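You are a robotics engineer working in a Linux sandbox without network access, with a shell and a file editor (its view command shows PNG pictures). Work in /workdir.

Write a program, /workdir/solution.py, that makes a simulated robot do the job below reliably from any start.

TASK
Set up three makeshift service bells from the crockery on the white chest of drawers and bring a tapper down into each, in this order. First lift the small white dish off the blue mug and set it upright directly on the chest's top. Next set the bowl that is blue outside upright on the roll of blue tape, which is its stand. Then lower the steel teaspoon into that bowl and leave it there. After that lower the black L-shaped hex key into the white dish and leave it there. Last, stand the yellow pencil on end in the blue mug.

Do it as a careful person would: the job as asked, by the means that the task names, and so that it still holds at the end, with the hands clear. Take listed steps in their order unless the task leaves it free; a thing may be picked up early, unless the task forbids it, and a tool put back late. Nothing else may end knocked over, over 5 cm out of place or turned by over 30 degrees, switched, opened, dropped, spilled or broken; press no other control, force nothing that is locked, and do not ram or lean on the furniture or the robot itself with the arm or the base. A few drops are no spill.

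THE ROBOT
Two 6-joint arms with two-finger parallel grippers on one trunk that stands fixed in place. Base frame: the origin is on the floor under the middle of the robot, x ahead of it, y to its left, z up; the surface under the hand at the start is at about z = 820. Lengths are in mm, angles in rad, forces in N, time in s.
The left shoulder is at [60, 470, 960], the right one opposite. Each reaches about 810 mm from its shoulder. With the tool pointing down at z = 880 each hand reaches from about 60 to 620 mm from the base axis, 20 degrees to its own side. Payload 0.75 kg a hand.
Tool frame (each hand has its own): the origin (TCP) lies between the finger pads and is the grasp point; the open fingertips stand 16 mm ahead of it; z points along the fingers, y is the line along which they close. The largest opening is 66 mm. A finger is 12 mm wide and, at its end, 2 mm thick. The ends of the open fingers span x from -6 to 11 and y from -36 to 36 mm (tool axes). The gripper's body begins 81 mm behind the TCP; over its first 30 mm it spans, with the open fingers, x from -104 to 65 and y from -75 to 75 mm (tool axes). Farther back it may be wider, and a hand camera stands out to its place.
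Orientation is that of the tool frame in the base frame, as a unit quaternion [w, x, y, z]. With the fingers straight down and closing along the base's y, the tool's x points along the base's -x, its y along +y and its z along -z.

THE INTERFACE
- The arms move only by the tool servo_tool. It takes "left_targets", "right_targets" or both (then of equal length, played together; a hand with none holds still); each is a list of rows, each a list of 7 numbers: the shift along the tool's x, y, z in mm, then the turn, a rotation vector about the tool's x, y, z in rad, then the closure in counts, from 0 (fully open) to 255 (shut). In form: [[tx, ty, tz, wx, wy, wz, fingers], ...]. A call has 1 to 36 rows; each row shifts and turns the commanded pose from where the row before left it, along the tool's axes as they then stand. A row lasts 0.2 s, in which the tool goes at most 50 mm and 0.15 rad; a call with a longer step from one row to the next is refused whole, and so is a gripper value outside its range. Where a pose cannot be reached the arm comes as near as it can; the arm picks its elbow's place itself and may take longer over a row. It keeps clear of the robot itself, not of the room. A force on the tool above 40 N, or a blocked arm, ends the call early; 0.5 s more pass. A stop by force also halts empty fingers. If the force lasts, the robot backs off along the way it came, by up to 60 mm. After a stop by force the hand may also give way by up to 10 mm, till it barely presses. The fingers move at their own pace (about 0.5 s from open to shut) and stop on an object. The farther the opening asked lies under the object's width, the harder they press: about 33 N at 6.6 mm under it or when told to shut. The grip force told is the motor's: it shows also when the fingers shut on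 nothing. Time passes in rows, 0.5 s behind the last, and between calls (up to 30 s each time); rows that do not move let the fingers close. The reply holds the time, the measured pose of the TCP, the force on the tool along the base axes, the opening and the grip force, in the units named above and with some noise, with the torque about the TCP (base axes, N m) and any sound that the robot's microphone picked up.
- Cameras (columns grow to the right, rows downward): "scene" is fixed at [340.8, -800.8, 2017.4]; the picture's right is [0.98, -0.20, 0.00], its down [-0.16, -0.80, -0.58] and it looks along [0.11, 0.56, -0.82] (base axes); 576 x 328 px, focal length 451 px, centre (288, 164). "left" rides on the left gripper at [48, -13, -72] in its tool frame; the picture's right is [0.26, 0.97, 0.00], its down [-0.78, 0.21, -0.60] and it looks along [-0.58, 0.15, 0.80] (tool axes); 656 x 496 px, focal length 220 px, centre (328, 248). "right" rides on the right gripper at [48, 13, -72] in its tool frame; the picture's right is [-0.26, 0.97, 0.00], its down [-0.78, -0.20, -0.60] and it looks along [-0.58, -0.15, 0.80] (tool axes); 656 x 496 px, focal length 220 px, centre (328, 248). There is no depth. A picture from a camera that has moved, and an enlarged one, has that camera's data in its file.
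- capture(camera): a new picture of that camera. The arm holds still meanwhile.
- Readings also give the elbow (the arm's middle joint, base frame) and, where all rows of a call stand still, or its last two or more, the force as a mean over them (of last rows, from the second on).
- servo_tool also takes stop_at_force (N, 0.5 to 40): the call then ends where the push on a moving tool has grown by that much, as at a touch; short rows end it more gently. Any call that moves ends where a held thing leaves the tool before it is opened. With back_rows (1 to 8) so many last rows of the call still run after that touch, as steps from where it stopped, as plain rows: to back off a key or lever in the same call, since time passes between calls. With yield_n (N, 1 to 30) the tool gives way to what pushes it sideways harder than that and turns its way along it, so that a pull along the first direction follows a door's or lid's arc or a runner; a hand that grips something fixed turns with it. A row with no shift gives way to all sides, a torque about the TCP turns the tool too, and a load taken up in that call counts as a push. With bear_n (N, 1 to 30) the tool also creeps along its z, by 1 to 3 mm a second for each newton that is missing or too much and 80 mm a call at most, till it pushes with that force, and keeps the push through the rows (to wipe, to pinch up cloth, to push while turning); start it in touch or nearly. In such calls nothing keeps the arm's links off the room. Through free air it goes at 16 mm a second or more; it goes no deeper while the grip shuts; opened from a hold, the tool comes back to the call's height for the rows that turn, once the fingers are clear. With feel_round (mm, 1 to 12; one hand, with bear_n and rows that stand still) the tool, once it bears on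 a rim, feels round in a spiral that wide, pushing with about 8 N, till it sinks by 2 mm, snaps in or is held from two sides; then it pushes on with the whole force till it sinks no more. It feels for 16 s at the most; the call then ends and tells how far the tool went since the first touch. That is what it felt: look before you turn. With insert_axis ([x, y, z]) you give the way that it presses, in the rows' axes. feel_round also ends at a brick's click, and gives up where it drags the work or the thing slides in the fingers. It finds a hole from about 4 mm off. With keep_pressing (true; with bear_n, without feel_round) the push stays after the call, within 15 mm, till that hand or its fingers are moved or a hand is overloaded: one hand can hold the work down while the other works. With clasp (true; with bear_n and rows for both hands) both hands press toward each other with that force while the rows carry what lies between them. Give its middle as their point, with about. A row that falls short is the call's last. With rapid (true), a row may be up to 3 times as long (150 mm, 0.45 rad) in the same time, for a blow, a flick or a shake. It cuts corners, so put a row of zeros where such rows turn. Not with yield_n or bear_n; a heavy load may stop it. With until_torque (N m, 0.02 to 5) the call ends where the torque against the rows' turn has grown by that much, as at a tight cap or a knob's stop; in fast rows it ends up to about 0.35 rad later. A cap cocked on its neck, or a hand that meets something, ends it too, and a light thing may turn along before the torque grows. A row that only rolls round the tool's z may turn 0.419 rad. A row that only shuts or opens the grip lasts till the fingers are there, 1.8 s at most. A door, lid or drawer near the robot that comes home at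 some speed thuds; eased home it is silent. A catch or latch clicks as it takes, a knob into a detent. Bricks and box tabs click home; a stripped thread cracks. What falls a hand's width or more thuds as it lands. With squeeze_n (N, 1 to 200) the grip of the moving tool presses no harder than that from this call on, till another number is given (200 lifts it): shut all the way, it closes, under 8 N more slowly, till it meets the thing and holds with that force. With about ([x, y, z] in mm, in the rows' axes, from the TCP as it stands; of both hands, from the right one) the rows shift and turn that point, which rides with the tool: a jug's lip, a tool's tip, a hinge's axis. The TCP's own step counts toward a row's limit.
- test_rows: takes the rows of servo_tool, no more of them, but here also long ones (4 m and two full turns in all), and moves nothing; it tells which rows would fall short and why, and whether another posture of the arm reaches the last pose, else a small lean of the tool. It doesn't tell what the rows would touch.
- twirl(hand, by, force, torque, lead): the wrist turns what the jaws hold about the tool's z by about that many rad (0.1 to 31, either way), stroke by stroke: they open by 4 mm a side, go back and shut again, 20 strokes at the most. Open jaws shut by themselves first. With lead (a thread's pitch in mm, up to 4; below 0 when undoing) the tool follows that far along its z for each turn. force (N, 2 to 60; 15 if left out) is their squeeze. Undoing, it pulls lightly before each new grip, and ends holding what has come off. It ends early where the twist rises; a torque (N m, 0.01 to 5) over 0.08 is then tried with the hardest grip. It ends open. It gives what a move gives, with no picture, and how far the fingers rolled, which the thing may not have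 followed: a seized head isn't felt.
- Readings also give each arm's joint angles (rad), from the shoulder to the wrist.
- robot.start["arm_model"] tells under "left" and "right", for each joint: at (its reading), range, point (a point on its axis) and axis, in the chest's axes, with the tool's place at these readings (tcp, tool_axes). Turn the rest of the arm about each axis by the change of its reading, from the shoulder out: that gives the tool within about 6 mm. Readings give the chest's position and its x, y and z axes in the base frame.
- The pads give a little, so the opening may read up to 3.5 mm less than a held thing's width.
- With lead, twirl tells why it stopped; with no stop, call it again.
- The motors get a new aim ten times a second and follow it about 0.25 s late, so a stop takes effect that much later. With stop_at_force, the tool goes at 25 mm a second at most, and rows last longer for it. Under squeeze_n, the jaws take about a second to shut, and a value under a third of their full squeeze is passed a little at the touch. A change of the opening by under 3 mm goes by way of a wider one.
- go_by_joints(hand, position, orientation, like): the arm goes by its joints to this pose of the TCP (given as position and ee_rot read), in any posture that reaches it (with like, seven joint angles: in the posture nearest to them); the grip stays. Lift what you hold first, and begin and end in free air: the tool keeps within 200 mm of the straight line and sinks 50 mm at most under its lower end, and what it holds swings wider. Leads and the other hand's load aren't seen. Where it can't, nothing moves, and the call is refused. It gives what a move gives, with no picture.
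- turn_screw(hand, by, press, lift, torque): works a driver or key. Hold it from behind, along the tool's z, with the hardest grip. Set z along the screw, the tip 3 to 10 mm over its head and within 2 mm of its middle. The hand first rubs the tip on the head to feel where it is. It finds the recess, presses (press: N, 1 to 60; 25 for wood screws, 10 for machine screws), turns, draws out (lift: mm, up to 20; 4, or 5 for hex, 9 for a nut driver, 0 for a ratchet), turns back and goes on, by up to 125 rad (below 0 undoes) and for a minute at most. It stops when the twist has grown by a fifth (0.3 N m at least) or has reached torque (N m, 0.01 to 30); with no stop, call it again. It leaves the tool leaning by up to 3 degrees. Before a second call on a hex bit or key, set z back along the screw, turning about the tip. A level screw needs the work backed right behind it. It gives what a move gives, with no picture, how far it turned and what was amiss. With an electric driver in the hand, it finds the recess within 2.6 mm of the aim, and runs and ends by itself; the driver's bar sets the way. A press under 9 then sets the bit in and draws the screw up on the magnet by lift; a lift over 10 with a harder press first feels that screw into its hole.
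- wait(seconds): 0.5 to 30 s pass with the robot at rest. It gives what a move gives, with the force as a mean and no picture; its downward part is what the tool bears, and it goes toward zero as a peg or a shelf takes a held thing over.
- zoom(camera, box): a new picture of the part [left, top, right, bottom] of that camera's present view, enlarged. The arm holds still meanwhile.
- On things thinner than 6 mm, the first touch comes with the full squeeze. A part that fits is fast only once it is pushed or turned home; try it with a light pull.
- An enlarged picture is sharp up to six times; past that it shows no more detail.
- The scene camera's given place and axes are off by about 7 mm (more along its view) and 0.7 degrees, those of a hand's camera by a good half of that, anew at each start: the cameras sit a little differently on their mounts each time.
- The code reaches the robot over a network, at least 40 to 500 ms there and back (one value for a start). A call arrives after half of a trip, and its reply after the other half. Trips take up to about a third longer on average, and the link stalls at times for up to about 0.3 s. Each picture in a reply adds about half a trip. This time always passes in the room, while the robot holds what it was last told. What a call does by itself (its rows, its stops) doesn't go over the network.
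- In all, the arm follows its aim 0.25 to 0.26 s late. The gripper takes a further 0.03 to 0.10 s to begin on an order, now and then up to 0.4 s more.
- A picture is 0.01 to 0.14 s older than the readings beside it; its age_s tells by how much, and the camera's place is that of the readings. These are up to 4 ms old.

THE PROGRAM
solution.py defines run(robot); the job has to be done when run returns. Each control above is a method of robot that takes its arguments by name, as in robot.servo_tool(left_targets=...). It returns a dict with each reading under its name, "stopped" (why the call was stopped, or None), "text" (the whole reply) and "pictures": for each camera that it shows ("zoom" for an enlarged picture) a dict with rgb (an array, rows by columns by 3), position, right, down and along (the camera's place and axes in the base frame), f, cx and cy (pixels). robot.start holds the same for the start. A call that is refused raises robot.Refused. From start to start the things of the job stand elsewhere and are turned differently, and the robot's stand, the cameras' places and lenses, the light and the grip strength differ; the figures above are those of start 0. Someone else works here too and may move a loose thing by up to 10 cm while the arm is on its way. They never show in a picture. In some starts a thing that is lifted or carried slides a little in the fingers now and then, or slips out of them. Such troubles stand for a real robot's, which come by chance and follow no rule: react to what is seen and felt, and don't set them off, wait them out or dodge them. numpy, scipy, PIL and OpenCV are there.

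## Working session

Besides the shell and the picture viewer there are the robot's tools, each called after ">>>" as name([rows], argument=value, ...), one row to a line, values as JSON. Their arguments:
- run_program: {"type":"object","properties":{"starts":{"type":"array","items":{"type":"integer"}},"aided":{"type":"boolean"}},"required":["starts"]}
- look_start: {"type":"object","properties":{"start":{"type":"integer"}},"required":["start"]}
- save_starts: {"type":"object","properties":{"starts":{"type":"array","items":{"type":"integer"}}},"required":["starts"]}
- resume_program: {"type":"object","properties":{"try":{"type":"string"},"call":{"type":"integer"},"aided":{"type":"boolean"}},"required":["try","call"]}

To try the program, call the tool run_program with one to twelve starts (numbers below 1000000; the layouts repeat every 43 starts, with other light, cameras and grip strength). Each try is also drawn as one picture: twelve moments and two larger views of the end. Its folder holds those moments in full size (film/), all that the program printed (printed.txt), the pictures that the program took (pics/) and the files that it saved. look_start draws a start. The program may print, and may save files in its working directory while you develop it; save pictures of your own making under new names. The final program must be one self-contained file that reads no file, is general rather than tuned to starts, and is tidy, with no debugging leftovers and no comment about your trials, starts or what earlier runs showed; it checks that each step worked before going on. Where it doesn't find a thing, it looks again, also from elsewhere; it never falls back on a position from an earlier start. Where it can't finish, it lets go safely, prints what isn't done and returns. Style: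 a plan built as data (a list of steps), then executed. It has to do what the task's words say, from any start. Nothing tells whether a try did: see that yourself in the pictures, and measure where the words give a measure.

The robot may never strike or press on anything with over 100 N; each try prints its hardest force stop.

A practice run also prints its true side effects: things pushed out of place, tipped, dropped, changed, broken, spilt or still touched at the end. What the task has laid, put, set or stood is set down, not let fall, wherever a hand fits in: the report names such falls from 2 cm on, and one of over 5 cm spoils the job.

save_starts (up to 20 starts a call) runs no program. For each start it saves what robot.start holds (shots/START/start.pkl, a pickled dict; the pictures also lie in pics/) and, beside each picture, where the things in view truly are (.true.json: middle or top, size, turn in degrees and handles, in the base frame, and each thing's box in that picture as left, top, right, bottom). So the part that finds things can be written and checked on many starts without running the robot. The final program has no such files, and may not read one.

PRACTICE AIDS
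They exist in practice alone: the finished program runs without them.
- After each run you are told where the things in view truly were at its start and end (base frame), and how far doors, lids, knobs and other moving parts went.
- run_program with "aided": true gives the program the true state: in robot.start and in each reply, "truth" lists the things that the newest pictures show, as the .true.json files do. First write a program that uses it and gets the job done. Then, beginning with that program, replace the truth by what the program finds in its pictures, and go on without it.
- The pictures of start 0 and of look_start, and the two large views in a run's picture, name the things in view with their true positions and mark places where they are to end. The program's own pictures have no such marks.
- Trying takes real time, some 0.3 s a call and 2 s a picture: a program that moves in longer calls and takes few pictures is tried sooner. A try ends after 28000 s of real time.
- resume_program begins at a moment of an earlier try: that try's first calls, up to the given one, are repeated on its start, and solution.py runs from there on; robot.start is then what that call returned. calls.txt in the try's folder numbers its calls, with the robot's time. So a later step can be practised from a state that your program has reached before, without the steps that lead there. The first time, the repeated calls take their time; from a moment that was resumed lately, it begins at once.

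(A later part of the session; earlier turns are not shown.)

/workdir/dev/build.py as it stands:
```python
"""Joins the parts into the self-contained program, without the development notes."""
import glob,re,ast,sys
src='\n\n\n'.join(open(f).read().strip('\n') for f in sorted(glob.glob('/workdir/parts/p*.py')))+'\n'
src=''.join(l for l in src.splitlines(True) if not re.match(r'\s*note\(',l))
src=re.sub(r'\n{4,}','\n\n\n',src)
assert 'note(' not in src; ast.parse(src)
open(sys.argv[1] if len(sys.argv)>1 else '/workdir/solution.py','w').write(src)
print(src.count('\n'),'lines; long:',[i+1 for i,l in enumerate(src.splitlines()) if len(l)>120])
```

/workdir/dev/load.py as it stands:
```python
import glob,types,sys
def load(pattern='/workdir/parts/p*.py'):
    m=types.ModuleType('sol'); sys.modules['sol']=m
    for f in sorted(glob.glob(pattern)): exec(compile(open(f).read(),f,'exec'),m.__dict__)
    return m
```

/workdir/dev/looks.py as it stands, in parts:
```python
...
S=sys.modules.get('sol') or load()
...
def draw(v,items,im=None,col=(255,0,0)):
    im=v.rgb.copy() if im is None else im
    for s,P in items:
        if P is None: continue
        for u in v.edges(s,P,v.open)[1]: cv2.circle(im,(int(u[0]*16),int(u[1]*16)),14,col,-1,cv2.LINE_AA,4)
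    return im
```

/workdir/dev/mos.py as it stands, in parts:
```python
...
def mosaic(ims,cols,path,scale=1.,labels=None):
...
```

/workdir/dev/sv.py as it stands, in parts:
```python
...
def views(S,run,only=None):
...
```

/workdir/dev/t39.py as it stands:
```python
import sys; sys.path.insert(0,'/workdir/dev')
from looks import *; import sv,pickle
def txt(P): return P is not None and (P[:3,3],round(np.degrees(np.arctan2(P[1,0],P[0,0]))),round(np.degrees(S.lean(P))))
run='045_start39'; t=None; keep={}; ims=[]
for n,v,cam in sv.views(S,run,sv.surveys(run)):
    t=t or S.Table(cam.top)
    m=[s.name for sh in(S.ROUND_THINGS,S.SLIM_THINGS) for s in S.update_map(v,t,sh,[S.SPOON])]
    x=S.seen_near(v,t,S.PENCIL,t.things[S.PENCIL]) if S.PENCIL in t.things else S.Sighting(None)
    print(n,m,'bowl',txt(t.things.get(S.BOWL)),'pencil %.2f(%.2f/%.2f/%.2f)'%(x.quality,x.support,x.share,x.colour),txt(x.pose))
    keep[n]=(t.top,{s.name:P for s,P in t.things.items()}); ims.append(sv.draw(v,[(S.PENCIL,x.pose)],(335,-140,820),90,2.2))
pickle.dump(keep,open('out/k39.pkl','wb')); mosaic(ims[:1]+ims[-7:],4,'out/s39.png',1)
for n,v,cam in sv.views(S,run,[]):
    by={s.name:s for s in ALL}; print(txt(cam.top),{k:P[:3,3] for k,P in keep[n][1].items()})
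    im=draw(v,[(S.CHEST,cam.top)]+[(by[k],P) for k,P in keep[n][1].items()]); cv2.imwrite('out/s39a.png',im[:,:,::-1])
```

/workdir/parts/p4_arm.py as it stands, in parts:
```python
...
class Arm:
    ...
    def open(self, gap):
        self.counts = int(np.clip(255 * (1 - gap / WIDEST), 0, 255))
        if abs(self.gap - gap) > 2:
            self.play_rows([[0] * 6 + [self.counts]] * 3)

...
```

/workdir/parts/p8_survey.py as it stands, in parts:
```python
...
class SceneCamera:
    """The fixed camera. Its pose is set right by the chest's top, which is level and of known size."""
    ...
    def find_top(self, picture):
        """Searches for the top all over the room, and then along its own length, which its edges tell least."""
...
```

```bash
cd /workdir; cat > dev/t_top2.py <<'E'
import os; os.environ['OMP_NUM_THREADS']='1'; os.environ['OPENBLAS_NUM_THREADS']='1'
import sys; sys.path.insert(0,'/workdir/dev')
if len(sys.argv)>1:
    import load as L; _l=L.load; L.load=lambda p=None:_l(f'/workdir/bak/{sys.argv[1]}/p*.py')
from looks import *; import glob,pickle,json
from multiprocessing import Pool
cv2.setNumThreads(1)
def one(d):
    p=pickle.load(open(d+'/start.pkl','rb'))['pictures']['scene']; T={}
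    for f in glob.glob(d+'/pics/*.true.json'):
        j=json.load(open(f)); j=j if isinstance(j,list) else j.get('things',j.get('truth'))
        T.update({t['name']:t for t in j})
    c=S.SceneCamera(None)
    try: c.find_top(p)
    except S.Setback: return int(d.split('/')[-1]),999,999,999
    return int(d.split('/')[-1]),*(c.top[:3,3]-T['white chest top']['top'] if 'white chest top' in T else (0,0,0))
R=np.array(Pool(2).map(one,glob.glob('/workdir/shots/*')))
print(len(R),'rms',np.sqrt((R[:,1:]**2).mean(0)),'worst',R[np.argsort(-np.linalg.norm(R[:,1:],axis=1))[:5]].round().tolist())
E
python dev/t_top2.py; python dev/t_top2.py parts_k; python dev/t39.py; python - <<'E'
import sys; sys.path.insert(0,'/workdir/dev')
from looks import *; import sv
ims=[cv2.imread('out/s39a.png')[:,:,::-1]]
for n,v,cam in sv.views(S,'042_start184',[]): ims.append(draw(v,[(S.CHEST,cam.top)]))
ims=[cv2.resize(i,(1000,570),interpolation=cv2.INTER_AREA) for i in ims]
mosaic(ims,2,'out/s39a.png',1)
E
```

```text
75 rms [9.9 9.8 8.6] worst [[312.0, -8.0, 39.0, -10.0], [28.0, -3.0, -23.0, -28.0], [23.0, -0.0, -28.0, -9.0], [55.0, -19.0, 6.0, -19.0], [305.0, -23.0, 11.0, -0.0]]
75 rms [14.6 10.   8.3] worst [[26.0, -94.0, 9.0, 5.0], [312.0, -8.0, 39.0, -10.0], [28.0, -3.0, -23.0, -28.0], [23.0, -0.0, -27.0, -10.0], [55.0, -19.0, 6.0, -19.0]]
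4 [] bowl (array([ 655.6, -182.1,  820.4]), 0, 0) pencil 1.00(1.00/0.80/0.87) (array([ 338.3, -132.3,  820. ]), 135, 0)
63 [] bowl (array([ 655.6, -182.1,  820.6]), 0, 0) pencil 1.00(1.00/0.80/0.87) (array([ 338.3, -132.3,  820. ]), 135, 0)
79 [] bowl (array([ 655.5, -182.1,  820.7]), 0, 1) pencil 1.00(1.00/0.80/0.87) (array([ 338.2, -132.2,  820. ]), 135, 0)
127 [] bowl (array([580. ,   9.4, 843. ]), 105, 18) pencil 1.00(1.00/0.80/0.87) (array([ 338.3, -132.3,  820. ]), 135, 0)
170 [] bowl (array([585.2,  34.2, 841.5]), -90, 14) pencil 1.00(1.00/0.80/0.87) (array([ 338.2, -132.2,  820. ]), 135, 0)
214 [] bowl (array([579.5,  23. , 839.4]), 0, 8) pencil 1.00(1.00/0.80/0.87) (array([ 338.2, -132.2,  820. ]), 135, 0)
261 [] bowl (array([589.7,  26. , 838.2]), 0, 1) pencil 1.00(1.00/0.80/0.87) (array([ 338.2, -132.2,  819.9]), 135, 0)
314 [] bowl (array([575.3,  17.2, 837.2]), 0, 0) pencil 1.00(1.00/0.80/0.87) (array([ 338.2, -132.2,  819.9]), 135, 0)
358 [] bowl (array([575.3,  17.3, 837.2]), 0, 0) pencil 1.00(1.00/0.80/0.87) (array([ 338.3, -132.2,  819.9]), 135, 0)
370 [] bowl (array([575.3,  17.4, 837.3]), 0, 0) pencil 1.00(1.00/0.91/0.90) (array([359.4, -73.3, 820. ]), 139, 0)
377 [] bowl (array([575.3,  17.5, 837.3]), 0, 1) pencil 1.00(1.00/0.91/0.90) (array([359.4, -73.3, 820. ]), 139, 0)
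384 [] bowl (array([575.4,  17.6, 837.2]), 0, 1) pencil 1.00(1.00/0.91/0.90) (array([359.4, -73.3, 820. ]), 139, 0)
459 [] bowl (array([575.4,  17.7, 837.2]), 0, 1) pencil 1.00(1.00/1.00/0.89) (array([339.7, -27.6, 820. ]), -72, 0)
511 [] bowl (array([575.4,  17.8, 837.2]), 0, 1) pencil 0.92(0.92/0.80/0.75) (array([ 469.6, -249. ,  909.4]), -56, 71)
(array([519.9, 106.2, 820. ]), 0, 0) {'mug': array([ 479.6, -274.6,  820.5]), 'dish': array([ 478.9, -275.5,  914.9]), 'bowl': array([ 655.6, -182.1,  820.4]), 'tape': array([576.8,  25.5, 820.2]), 'bottle': array([478.1, 307.3, 820. ]), 'pencil': array([ 338.3, -132.3,  820. ]), 'hex key': array([467.6, 148. , 820. ]), 'spoon': array([458.6, -82.6, 820. ])}
```

View /workdir/out/s39a.png

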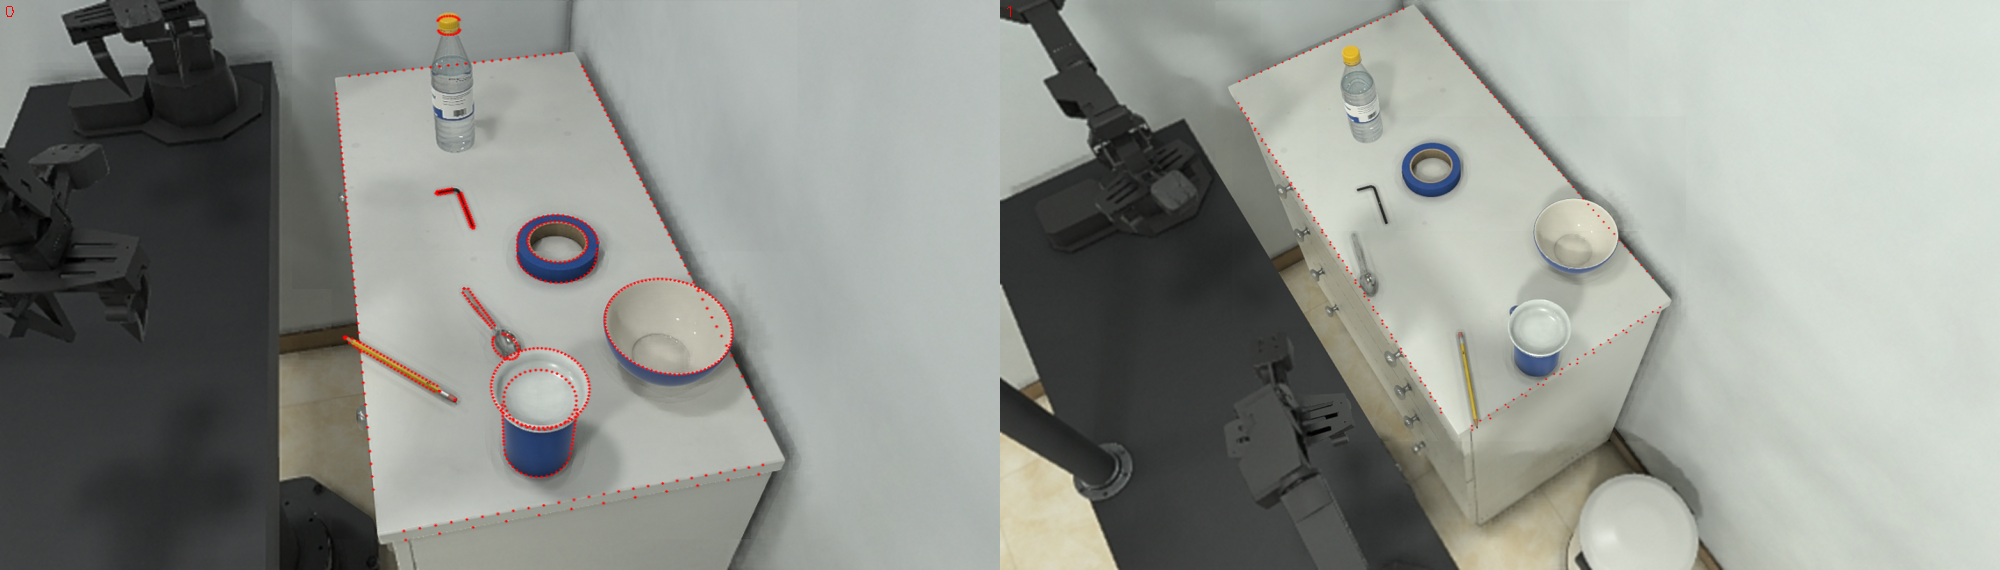

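```bash
cd /workdir; python dev/build.py && cp solution.py bak/solution_fallback9.py; diff bak/solution_fallback8.py solution.py
```

```text
1941 lines; long: []
378c378,379
<             rows.append(line_edge(eye, a, b, a + b, LIGHT, 0, count))
---
>             sign = -1 if (a + b).sum() > 0 else 0   # the walls are in shadow where the top meets them
>             rows.append(line_edge(eye, a, b, a + b, LIGHT, sign, count))
```

>>> run_program(starts=[197,198,199,200,201,202,203,215,216,77,81,82], aided=false)

```text
start 197: the program ran to its end; ended at 409 s after 260 calls; force stops 0; side effects: none; picture: runs/048_start197/film.png
truly, at the start (base frame, mm): small dish middle [470.0, -223.0, 926.0], turned 90.0 degrees; white chest top top [511.0, 100.0, 820.0], turned -90.0 degrees; cereal bowl middle [576.0, -57.0, 854.0], turned -176.0 degrees; masking tape middle [545.0, 117.0, 832.0], turned 41.0 degrees; teaspoon middle [363.0, 14.0, 827.0], turned 6.0 degrees; hex key middle [401.0, 135.0, 822.0], turned 158.0 degrees; pencil middle [344.0, -167.0, 824.0], turned 102.0 degrees; mug middle [470.0, -205.0, 867.0], turned 90.0 degrees; lid middle [470.0, 367.0, 1030.0], turned -110.0 degrees; water bottle middle [470.0, 367.0, 926.0], turned -110.0 degrees
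truly, at the end (base frame, mm): small dish middle [417.0, -79.0, 831.0], turned 109.0 degrees; white chest top top [511.0, 100.0, 820.0], turned -90.0 degrees; cereal bowl middle [545.0, 118.0, 871.0], turned -173.0 degrees; masking tape middle [545.0, 117.0, 832.0], turned 41.0 degrees; teaspoon middle [560.0, 97.0, 883.0], turned 120.0 degrees; hex key middle [430.0, -91.0, 839.0], turned 135.0 degrees; pencil middle [472.0, -224.0, 913.0], turned -96.0 degrees; mug middle [470.0, -204.0, 867.0], turned 92.0 degrees; lid middle [470.0, 367.0, 1030.0], turned -110.0 degrees; water bottle middle [470.0, 367.0, 926.0], turned -110.0 degrees
truly, parts that move: top white chest drawer slides from 0 (shut) to 343 (open) mm: 0 at the start, 0 to 0 on the way, 0 at the end; second white chest drawer slides from 0 (shut) to 343 (open) mm: 0 at the start, 0 to 0 on the way, 0 at the end
The three bells are set up, each with its tapper.

start 198: the program ran to its end; ended at 499 s after 313 calls; force stops 0; side effects: none; picture: runs/048_start198/film.png
truly, at the start (base frame, mm): small dish middle [470.0, -261.0, 926.0], turned 90.0 degrees; white chest top top [511.0, 100.0, 820.0], turned -90.0 degrees; cereal bowl middle [622.0, -109.0, 854.0], turned 64.0 degrees; masking tape middle [595.0, 147.0, 832.0], turned 63.0 degrees; teaspoon middle [365.0, 57.0, 827.0], turned 179.0 degrees; hex key middle [404.0, 143.0, 822.0], turned 132.0 degrees; pencil middle [334.0, -160.0, 824.0], turned 62.0 degrees; mug middle [470.0, -243.0, 867.0], turned 90.0 degrees; lid middle [470.0, 329.0, 1030.0], turned -110.0 degrees; water bottle middle [470.0, 329.0, 926.0], turned -110.0 degrees
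truly, at the end (base frame, mm): small dish middle [418.0, -21.0, 831.0], turned 124.0 degrees; white chest top top [511.0, 100.0, 820.0], turned -90.0 degrees; cereal bowl middle [593.0, 146.0, 871.0], turned 137.0 degrees; masking tape middle [593.0, 146.0, 832.0], turned 63.0 degrees; teaspoon middle [619.0, 147.0, 883.0], turned 179.0 degrees; hex key middle [428.0, -30.0, 838.0], turned 135.0 degrees; pencil middle [477.0, -278.0, 897.0], turned 113.0 degrees; mug middle [470.0, -243.0, 867.0], turned 90.0 degrees; lid middle [470.0, 329.0, 1030.0], turned -110.0 degrees; water bottle middle [470.0, 329.0, 926.0], turned -110.0 degrees
truly, parts that move: top white chest drawer slides from 0 (shut) to 343 (open) mm: 0 at the start, 0 to 0 on the way, 0 at the end; second white chest drawer slides from 0 (shut) to 343 (open) mm: 0 at the start, 0 to 0 on the way, 0 at the end
Setback: the bowl is not where it was.
The three bells are set up, each with its tapper.

start 199: the program ran to its end; ended at 381 s after 231 calls; force stops 0; side effects: none; picture: runs/048_start199/film.png
truly, at the start (base frame, mm): small dish middle [470.0, -81.0, 926.0], turned 90.0 degrees; white chest top top [511.0, 300.0, 820.0], turned -90.0 degrees; cereal bowl middle [530.0, 69.0, 854.0], turned 90.0 degrees; masking tape middle [669.0, 272.0, 832.0], turned -152.0 degrees; teaspoon middle [348.0, 178.0, 827.0], turned 92.0 degrees; hex key middle [439.0, 225.0, 822.0], turned -71.0 degrees; pencil middle [392.0, 5.0, 824.0], turned -99.0 degrees; mug middle [470.0, -63.0, 867.0], turned 90.0 degrees; lid middle [470.0, 509.0, 1030.0], turned -110.0 degrees; water bottle middle [470.0, 509.0, 926.0], turned -110.0 degrees
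truly, at the end (base frame, mm): small dish middle [538.0, 257.0, 831.0], turned 93.0 degrees; white chest top top [511.0, 300.0, 820.0], turned -90.0 degrees; cereal bowl middle [670.0, 272.0, 871.0], turned 93.0 degrees; masking tape middle [670.0, 272.0, 832.0], turned -152.0 degrees; teaspoon middle [688.0, 254.0, 883.0], turned 134.0 degrees; hex key middle [536.0, 269.0, 839.0], turned -76.0 degrees; pencil middle [487.0, -88.0, 898.0], turned 152.0 degrees; mug middle [470.0, -63.0, 867.0], turned 91.0 degrees
truly, parts that move: top white chest drawer slides from 0 (shut) to 343 (open) mm: 0 at the start, 0 to 0 on the way, 0 at the end; second white chest drawer slides from 0 (shut) to 343 (open) mm: 0 at the start, 0 to 0 on the way, 0 at the end
The three bells are set up, each with its tapper.

start 200: the program ran to its end; ended at 342 s after 229 calls; force stops 0; side effects: none; picture: runs/048_start200/film.png
truly, at the start (base frame, mm): small dish middle [553.0, -40.0, 926.0], turned 90.0 degrees; white chest top top [511.0, 200.0, 820.0], turned -90.0 degrees; cereal bowl middle [613.0, 110.0, 854.0], turned 90.0 degrees; masking tape middle [562.0, 297.0, 832.0], turned 105.0 degrees; teaspoon middle [336.0, 220.0, 827.0], turned -166.0 degrees; hex key middle [433.0, 388.0, 822.0], turned 107.0 degrees; pencil middle [430.0, 85.0, 824.0], turned -111.0 degrees; mug middle [553.0, -22.0, 867.0], turned 90.0 degrees
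truly, at the end (base frame, mm): small dish middle [366.0, -80.0, 831.0], turned 79.0 degrees; white chest top top [511.0, 200.0, 820.0], turned -90.0 degrees; cereal bowl middle [565.0, 296.0, 871.0], turned 89.0 degrees; masking tape middle [565.0, 296.0, 832.0], turned 105.0 degrees; teaspoon middle [590.0, 303.0, 883.0], turned -165.0 degrees; hex key middle [369.0, -92.0, 838.0], turned 104.0 degrees; pencil middle [571.0, -47.0, 898.0], turned 170.0 degrees; mug middle [553.0, -22.0, 867.0], turned 89.0 degrees
truly, parts that move: top white chest drawer slides from 0 (shut) to 343 (open) mm: 0 at the start, 0 to 0 on the way, 0 at the end; second white chest drawer slides from 0 (shut) to 343 (open) mm: 0 at the start, 0 to 0 on the way, 0 at the end
The three bells are set up, each with its tapper.

start 201: the program ran to its end; ended at 387 s after 254 calls; force stops 0; side effects: none; picture: runs/048_start201/film.png
truly, at the start (base frame, mm): small dish middle [470.0, -110.0, 926.0], turned 90.0 degrees; white chest top top [511.0, 200.0, 820.0], turned -90.0 degrees; cereal bowl middle [614.0, 60.0, 854.0], turned -5.0 degrees; masking tape middle [636.0, 238.0, 832.0], turned 176.0 degrees; teaspoon middle [439.0, 41.0, 827.0], turned 49.0 degrees; hex key middle [365.0, 259.0, 822.0], turned -152.0 degrees; pencil middle [317.0, -54.0, 824.0], turned -107.0 degrees; mug middle [470.0, -92.0, 867.0], turned 90.0 degrees; lid middle [470.0, 480.0, 1030.0], turned -110.0 degrees; water bottle middle [470.0, 480.0, 926.0], turned -110.0 degrees
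truly, at the end (base frame, mm): small dish middle [368.0, 108.0, 831.0], turned 134.0 degrees; white chest top top [511.0, 200.0, 820.0], turned -90.0 degrees; cereal bowl middle [637.0, 238.0, 870.0], turned -3.0 degrees; masking tape middle [637.0, 238.0, 832.0], turned 176.0 degrees; teaspoon middle [655.0, 220.0, 882.0], turned 136.0 degrees; hex key middle [380.0, 117.0, 838.0], turned -150.0 degrees; pencil middle [484.0, -121.0, 898.0], turned 146.0 degrees; mug middle [469.0, -92.0, 867.0], turned 90.0 degrees
truly, parts that move: top white chest drawer slides from 0 (shut) to 343 (open) mm: 0 at the start, 0 to 0 on the way, 0 at the end; second white chest drawer slides from 0 (shut) to 343 (open) mm: 0 at the start, 0 to 0 on the way, 0 at the end
Setback: the hex key is not where it was.
The three bells are set up, each with its tapper.

start 202: the program ran to its end; ended at 362 s after 228 calls; force stops 0; side effects: none; picture: runs/048_start202/film.png
truly, at the start (base frame, mm): small dish middle [470.0, -81.0, 926.0], turned 90.0 degrees; white chest top top [511.0, 100.0, 820.0], turned -90.0 degrees; cereal bowl middle [530.0, 69.0, 854.0], turned 90.0 degrees; masking tape middle [611.0, 327.0, 832.0], turned -146.0 degrees; teaspoon middle [416.0, 204.0, 827.0], turned 158.0 degrees; hex key middle [379.0, 383.0, 822.0], turned 107.0 degrees; pencil middle [320.0, -117.0, 824.0], turned -61.0 degrees; mug middle [470.0, -63.0, 867.0], turned 90.0 degrees; lid middle [470.0, 509.0, 1030.0], turned -110.0 degrees; water bottle middle [470.0, 509.0, 926.0], turned -110.0 degrees
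truly, at the end (base frame, mm): small dish middle [369.0, 44.0, 831.0], turned 104.0 degrees; white chest top top [511.0, 100.0, 820.0], turned -90.0 degrees; cereal bowl middle [611.0, 326.0, 870.0], turned 91.0 degrees; masking tape middle [611.0, 326.0, 832.0], turned -146.0 degrees; teaspoon middle [634.0, 314.0, 882.0], turned 150.0 degrees; hex key middle [372.0, 31.0, 838.0], turned 106.0 degrees; pencil middle [468.0, -62.0, 898.0], turned -77.0 degrees; mug middle [469.0, -63.0, 867.0], turned 90.0 degrees
truly, parts that move: top white chest drawer slides from 0 (shut) to 343 (open) mm: 0 at the start, 0 to 0 on the way, 0 at the end; second white chest drawer slides from 0 (shut) to 343 (open) mm: 0 at the start, 0 to 0 on the way, 0 at the end
The three bells are set up, each with its tapper.

start 203: the program ran to its end; ended at 506 s after 295 calls; force stops 0; side effects: none; picture: runs/048_start203/film.png
truly, at the start (base frame, mm): small dish middle [470.0, -192.0, 926.0], turned 90.0 degrees; white chest top top [511.0, 200.0, 820.0], turned -90.0 degrees; cereal bowl middle [542.0, 4.0, 854.0], turned -85.0 degrees; masking tape middle [568.0, 223.0, 832.0], turned 100.0 degrees; teaspoon middle [339.0, 31.0, 827.0], turned 3.0 degrees; hex key middle [366.0, 229.0, 822.0], turned 180.0 degrees; pencil middle [360.0, -170.0, 824.0], turned -52.0 degrees; mug middle [470.0, -174.0, 867.0], turned 90.0 degrees; lid middle [470.0, 398.0, 1030.0], turned -110.0 degrees; water bottle middle [470.0, 398.0, 926.0], turned -110.0 degrees
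truly, at the end (base frame, mm): small dish middle [370.0, 122.0, 831.0], turned 179.0 degrees; white chest top top [511.0, 200.0, 820.0], turned -90.0 degrees; cereal bowl middle [571.0, 225.0, 871.0], turned -46.0 degrees; masking tape middle [571.0, 225.0, 832.0], turned 100.0 degrees; teaspoon middle [571.0, 198.0, 883.0], turned 92.0 degrees; hex key middle [384.0, 119.0, 838.0], turned -179.0 degrees; pencil middle [464.0, -174.0, 898.0], turned -72.0 degrees; mug middle [470.0, -174.0, 867.0], turned 89.0 degrees; lid middle [470.0, 398.0, 1030.0], turned -110.0 degrees
truly, parts that move: top white chest drawer slides from 0 (shut) to 343 (open) mm: 0 at the start, 0 to 0 on the way, 0 at the end; second white chest drawer slides from 0 (shut) to 343 (open) mm: 0 at the start, 0 to 0 on the way, 0 at the end
Setback: the bowl is not where it was.
The three bells are set up, each with its tapper.

start 215: the program ran to its end; ended at 457 s after 259 calls; force stops 0; side effects: none; picture: runs/048_start215/film.png
truly, at the start (base frame, mm): small dish middle [470.0, -78.0, 926.0], turned 90.0 degrees; white chest top top [511.0, 100.0, 820.0], turned -90.0 degrees; cereal bowl middle [627.0, 67.0, 854.0], turned -57.0 degrees; masking tape middle [668.0, 280.0, 832.0], turned 43.0 degrees; teaspoon middle [393.0, 114.0, 827.0], turned 0.0 degrees; hex key middle [396.0, 225.0, 822.0], turned -124.0 degrees; pencil middle [408.0, 29.0, 824.0], turned -170.0 degrees; mug middle [470.0, -60.0, 867.0], turned 90.0 degrees; lid middle [470.0, 512.0, 1030.0], turned -110.0 degrees
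truly, at the end (base frame, mm): small dish middle [358.0, -120.0, 831.0], turned 88.0 degrees; white chest top top [511.0, 100.0, 820.0], turned -90.0 degrees; cereal bowl middle [667.0, 280.0, 870.0], turned -55.0 degrees; masking tape middle [667.0, 280.0, 832.0], turned 44.0 degrees; teaspoon middle [685.0, 262.0, 883.0], turned 135.0 degrees; hex key middle [371.0, -134.0, 839.0], turned 134.0 degrees; pencil middle [451.0, -75.0, 899.0], turned 161.0 degrees; mug middle [470.0, -61.0, 867.0], turned 89.0 degrees
truly, parts that move: top white chest drawer slides from 0 (shut) to 343 (open) mm: 0 at the start, 0 to 0 on the way, 0 at the end; second white chest drawer slides from 0 (shut) to 343 (open) mm: 0 at the start, 0 to 0 on the way, 0 at the end
The three bells are set up, each with its tapper.

start 216: the program ran to its end; ended at 710 s after 242 calls; force stops 5, the hardest at 40 N; side effects: mug was pushed out of place; picture: runs/048_start216/film.png
truly, at the start (base frame, mm): small dish middle [528.0, -140.0, 926.0], turned 90.0 degrees; white chest top top [511.0, 100.0, 820.0], turned -90.0 degrees; cereal bowl middle [661.0, -92.0, 854.0], turned 177.0 degrees; masking tape middle [573.0, 277.0, 832.0], turned 88.0 degrees; teaspoon middle [343.0, 93.0, 827.0], turned 100.0 degrees; hex key middle [400.0, 283.0, 822.0], turned -150.0 degrees; pencil middle [297.0, -105.0, 824.0], turned 97.0 degrees; mug middle [528.0, -122.0, 867.0], turned 90.0 degrees; lid middle [528.0, 450.0, 1030.0], turned -110.0 degrees
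truly, at the end (base frame, mm): small dish middle [473.0, 57.0, 831.0], turned 133.0 degrees; white chest top top [511.0, 100.0, 820.0], turned -90.0 degrees; cereal bowl middle [404.0, -79.0, 866.0], turned 151.0 degrees; masking tape middle [573.0, 277.0, 832.0], turned 88.0 degrees; teaspoon middle [343.0, 93.0, 827.0], turned 100.0 degrees; hex key middle [400.0, 283.0, 822.0], turned -150.0 degrees; pencil middle [297.0, -105.0, 824.0], turned 97.0 degrees; mug middle [477.0, -126.0, 867.0], turned 98.0 degrees
truly, parts that move: top white chest drawer slides from 0 (shut) to 343 (open) mm: 0 at the start, 0 to 0 on the way, 0 at the end; second white chest drawer slides from 0 (shut) to 343 (open) mm: 0 at the start, 0 to 0 on the way, 0 at the end
Setback: the bowl doesn't show where it was.
Setback: the bowl doesn't show where it was.
Setback: the bowl doesn't show where it was.
Setback: the bowl doesn't show where it was.
Setback: the bowl doesn't show where it was.
Setback: the bowl doesn't show where it was.
Setback: the bowl doesn't show where it was.
Not done: set the blue bowl upright on the roll of tape.
Not done: lower the teaspoon into the bowl.
Not done: lower the hex key into the dish.
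Not done: stand the pencil on end in the mug.

start 77: the program ran to its end; ended at 551 s after 318 calls; force stops 0; side effects: none; picture: runs/048_start77/film.png
truly, at the start (base frame, mm): small dish middle [470.0, -215.0, 926.0], turned 90.0 degrees; white chest top top [511.0, 200.0, 820.0], turned -90.0 degrees; cereal bowl middle [641.0, -114.0, 854.0], turned -153.0 degrees; masking tape middle [477.0, 238.0, 832.0], turned 63.0 degrees; teaspoon middle [440.0, -71.0, 827.0], turned 32.0 degrees; hex key middle [329.0, 96.0, 822.0], turned -16.0 degrees; pencil middle [330.0, -172.0, 824.0], turned -109.0 degrees; mug middle [470.0, -197.0, 867.0], turned 90.0 degrees; lid middle [470.0, 375.0, 1030.0], turned -110.0 degrees; water bottle middle [470.0, 375.0, 926.0], turned -110.0 degrees
truly, at the end (base frame, mm): small dish middle [511.0, 51.0, 831.0], turned 119.0 degrees; white chest top top [511.0, 200.0, 820.0], turned -90.0 degrees; cereal bowl middle [485.0, 239.0, 870.0], turned -64.0 degrees; masking tape middle [485.0, 239.0, 832.0], turned 62.0 degrees; teaspoon middle [460.0, 233.0, 883.0], turned 15.0 degrees; hex key middle [523.0, 52.0, 838.0], turned 178.0 degrees; pencil middle [474.0, -198.0, 898.0], turned -105.0 degrees; mug middle [469.0, -197.0, 867.0], turned 90.0 degrees; lid middle [470.0, 375.0, 1030.0], turned -110.0 degrees
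truly, parts that move: top white chest drawer slides from 0 (shut) to 343 (open) mm: 0 at the start, 0 to 0 on the way, 0 at the end; second white chest drawer slides from 0 (shut) to 343 (open) mm: 0 at the start, 0 to 0 on the way, 0 at the end
The three bells are set up, each with its tapper.

start 81: the program ran to its end; ended at 499 s after 289 calls; force stops 0; side effects: none; picture: runs/048_start81/film.png
truly, at the start (base frame, mm): small dish middle [580.0, -40.0, 926.0], turned 90.0 degrees; white chest top top [511.0, 200.0, 820.0], turned -90.0 degrees; cereal bowl middle [584.0, 191.0, 854.0], turned -5.0 degrees; masking tape middle [679.0, 372.0, 832.0], turned 5.0 degrees; teaspoon middle [363.0, 151.0, 827.0], turned 19.0 degrees; hex key middle [386.0, 256.0, 822.0], turned 160.0 degrees; pencil middle [412.0, -10.0, 824.0], turned 166.0 degrees; mug middle [580.0, -22.0, 867.0], turned 90.0 degrees
truly, at the end (base frame, mm): small dish middle [367.0, -91.0, 831.0], turned 55.0 degrees; white chest top top [511.0, 200.0, 820.0], turned -90.0 degrees; cereal bowl middle [668.0, 380.0, 870.0], turned 48.0 degrees; masking tape middle [668.0, 380.0, 832.0], turned 10.0 degrees; teaspoon middle [691.0, 368.0, 883.0], turned 149.0 degrees; hex key middle [380.0, -98.0, 838.0], turned 149.0 degrees; pencil middle [585.0, -43.0, 913.0], turned -79.0 degrees; mug middle [581.0, -24.0, 867.0], turned 86.0 degrees
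truly, parts that move: top white chest drawer slides from 0 (shut) to 343 (open) mm: 0 at the start, 0 to 0 on the way, 0 at the end; second white chest drawer slides from 0 (shut) to 343 (open) mm: 0 at the start, 0 to 0 on the way, 0 at the end
Setback: the spoon doesn't show where it was.
The three bells are set up, each with its tapper.

start 82: the program ran to its end; ended at 506 s after 314 calls; force stops 0; side effects: none; picture: runs/048_start82/film.png
truly, at the start (base frame, mm): small dish middle [470.0, -282.0, 926.0], turned 90.0 degrees; white chest top top [511.0, 100.0, 820.0], turned -90.0 degrees; cereal bowl middle [645.0, -190.0, 854.0], turned -28.0 degrees; masking tape middle [567.0, 18.0, 832.0], turned 80.0 degrees; teaspoon middle [452.0, -89.0, 827.0], turned -72.0 degrees; hex key middle [443.0, 140.0, 822.0], turned 95.0 degrees; pencil middle [331.0, -140.0, 824.0], turned 134.0 degrees; mug middle [470.0, -264.0, 867.0], turned 90.0 degrees; lid middle [470.0, 308.0, 1030.0], turned -110.0 degrees; water bottle middle [470.0, 308.0, 926.0], turned -110.0 degrees
truly, at the end (base frame, mm): small dish middle [368.0, 50.0, 831.0], turned 70.0 degrees; cereal bowl middle [565.0, 19.0, 870.0], turned -62.0 degrees; masking tape middle [565.0, 19.0, 832.0], turned 79.0 degrees; teaspoon middle [596.0, 4.0, 885.0], turned 150.0 degrees; hex key middle [365.0, 36.0, 838.0], turned 90.0 degrees; pencil middle [486.0, -292.0, 897.0], turned 139.0 degrees; mug middle [470.0, -264.0, 867.0], turned 90.0 degrees; lid middle [470.0, 308.0, 1030.0], turned -110.0 degrees; water bottle middle [470.0, 308.0, 926.0], turned -110.0 degrees
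truly, parts that move: top white chest drawer slides from 0 (shut) to 343 (open) mm: 0 at the start, 0 to 0 on the way, 0 at the end; second white chest drawer slides from 0 (shut) to 343 (open) mm: 0 at the start, 0 to 0 on the way, 0 at the end
The three bells are set up, each with its tapper.
```

```bash
cd /workdir; ls runs/048_start216; cat runs/048_start216/printed.txt; wc -l runs/048_start216/calls.txt; ls parts dev; wc -l parts/*
```

```text
calls.txt
film
film.png
pics
printed.txt
solution.py
Setback: the bowl doesn't show where it was.
Setback: the bowl doesn't show where it was.
Setback: the bowl doesn't show where it was.
Setback: the bowl doesn't show where it was.
Setback: the bowl doesn't show where it was.
Setback: the bowl doesn't show where it was.
Setback: the bowl doesn't show where it was.
Not done: set the blue bowl upright on the roll of tape.
Not done: lower the teaspoon into the bowl.
Not done: lower the hex key into the dish.
Not done: stand the pencil on end in the mug.
242 runs/048_start216/calls.txt
dev:
__pycache__
build.py
bw.py
cal.py
ed.py
ends.py
exp.py
exp_after_slip.py
exp_bowl.py
exp_dish.py
exp_dish2.py
exp_far.py
exp_lean.py
exp_redo.py
exp_sweep.py
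exp_touch.py
harness.py
kin.py
load.py
looks.py
mos.py
plot.py
resume.py
rp.py
rs.py
sm.py
spoon_data.py
spoon_e2e.py
spoon_feat.py
spoon_rank.py
stub.py
stub_copy.py
sv.py
t151.py
t151b.py
t151c.py
t176.py
t176b.py
t39.py
t_fp.py
t_fp2.py
t_top.py
t_top2.py
t_wall.py
tfuzz.py
tplan.py
tr.py
treg.py
trev.py
trev2.py
tsurvey.py
tsv.py
v.py

parts:
p1_geometry.py
p2_shapes.py
p3_vision.py
p4_arm.py
p5_map.py
p6_plan.py
p7_steps.py
p8_survey.py
p9_job.py
  115 parts/p1_geometry.py
  290 parts/p2_shapes.py
  277 parts/p3_vision.py
  364 parts/p4_arm.py
   98 parts/p5_map.py
  265 parts/p6_plan.py
   27 parts/p7_steps.py
  220 parts/p8_survey.py
  309 parts/p9_job.py
 1965 total
```

View /workdir/runs/048_start216/film.png

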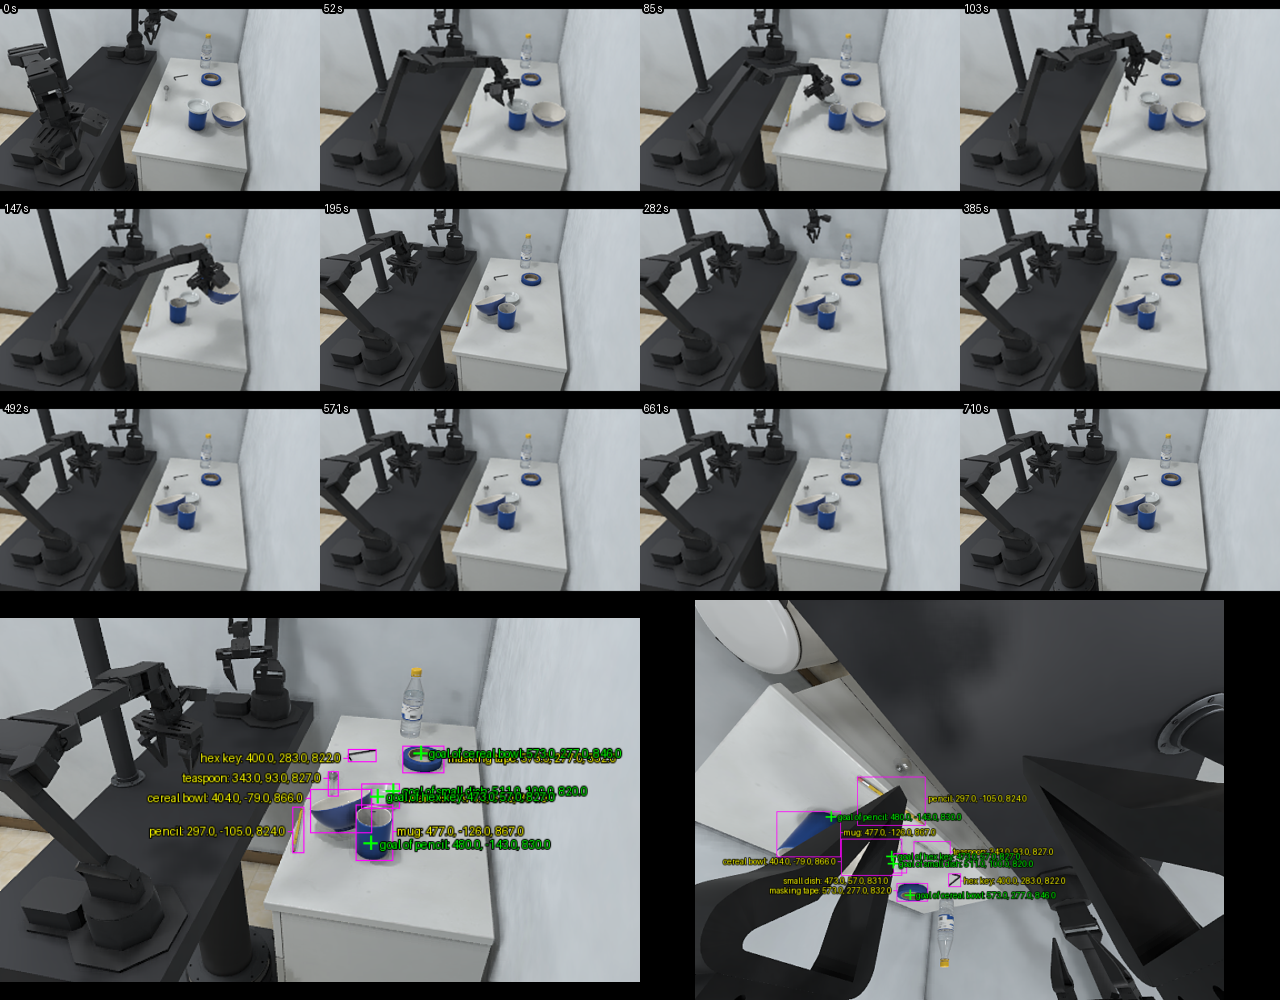

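```bash
cd /workdir; sed -n 30,110p runs/048_start216/calls.txt | cut -c1-260; ls runs/048_start216/pics | grep png | head -60 | tr '\n' ' '
```

```text
30 67.4 s servo_tool
31 68.8 s servo_tool
32 70.0 s servo_tool
33 71.2 s servo_tool
34 71.2 s capture
35 72.7 s servo_tool
36 73.9 s servo_tool
37 74.1 s capture
38 75.7 s servo_tool
39 76.9 s servo_tool
40 78.1 s servo_tool
41 79.3 s servo_tool
42 80.5 s servo_tool
43 81.7 s servo_tool
44 82.9 s servo_tool
45 84.1 s servo_tool
46 85.4 s servo_tool
47 86.6 s servo_tool
48 88.0 s servo_tool
49 89.3 s servo_tool
50 91.2 s servo_tool
51 92.7 s servo_tool
52 96.5 s servo_tool
53 96.6 s capture
54 96.8 s zoom
55 96.9 s zoom
56 99.8 s servo_tool
57 103.4 s servo_tool
58 105.4 s servo_tool
59 108.0 s servo_tool
60 108.0 s capture
61 110.1 s servo_tool
62 111.4 s servo_tool
63 112.6 s servo_tool
64 113.8 s servo_tool
65 113.9 s capture
66 115.7 s servo_tool
67 116.8 s servo_tool
68 118.2 s servo_tool
69 119.6 s servo_tool
70 121.0 s servo_tool
71 122.4 s servo_tool
72 123.6 s servo_tool
73 124.8 s servo_tool
74 126.0 s servo_tool
75 127.2 s servo_tool
76 129.8 s servo_tool
77 131.2 s servo_tool
78 132.6 s servo_tool
79 133.8 s servo_tool
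80 135.0 s servo_tool
81 136.5 s servo_tool
82 138.5 s servo_tool
83 139.9 s servo_tool
84 140.0 s capture
85 141.5 s servo_tool
86 143.1 s servo_tool
87 145.7 s servo_tool
88 147.3 s servo_tool
89 148.7 s servo_tool
90 150.3 s servo_tool
91 151.9 s servo_tool
92 153.5 s servo_tool
93 154.9 s servo_tool
94 156.3 s servo_tool
95 157.9 s servo_tool
96 159.5 s servo_tool
97 161.1 s servo_tool
98 163.2 s servo_tool
99 165.0 s servo_tool
100 166.6 s servo_tool
101 167.8 s servo_tool
102 169.0 s servo_tool
103 170.2 s servo_tool
104 170.3 s capture
105 171.7 s servo_tool
106 172.9 s servo_tool
107 173.0 s capture
108 174.7 s servo_tool
109 175.9 s servo_tool
110 177.1 s servo_tool
000_left.png 000_right.png 000_scene.png 006_scene.png 007_zoom.png 008_zoom.png 011_right.png 014_right.png 018_right.png 029_right.png 042_right.png 046_right.png 066_scene.png 067_zoom.png 068_zoom.png 074_right.png 080_right.png 103_right.png 126_right.png 129_right.png 147_scene.png 148_zoom.png 149_zoom.png 153_right.png 157_left.png 159_left.png 163_scene.png 164_zoom.png 165_zoom.png 168_left.png 172_left.png 176_left.png 180_left.png 188_scene.png 189_zoom.png 190_zoom.png 192_left.png 196_left.png 202_left.png 208_scene.png 209_zoom.png 210_zoom.png 212_left.png 218_left.png 224_scene.png 225_zoom.png 226_zoom.png 228_left.png 232_left.png 237_left.png 243_scene.png 244_zoom.png 245_zoom.png 247_left.png 253_left.png 258_scene.png 259_zoom.png 260_zoom.png 262_left.png 266_left.png 
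```

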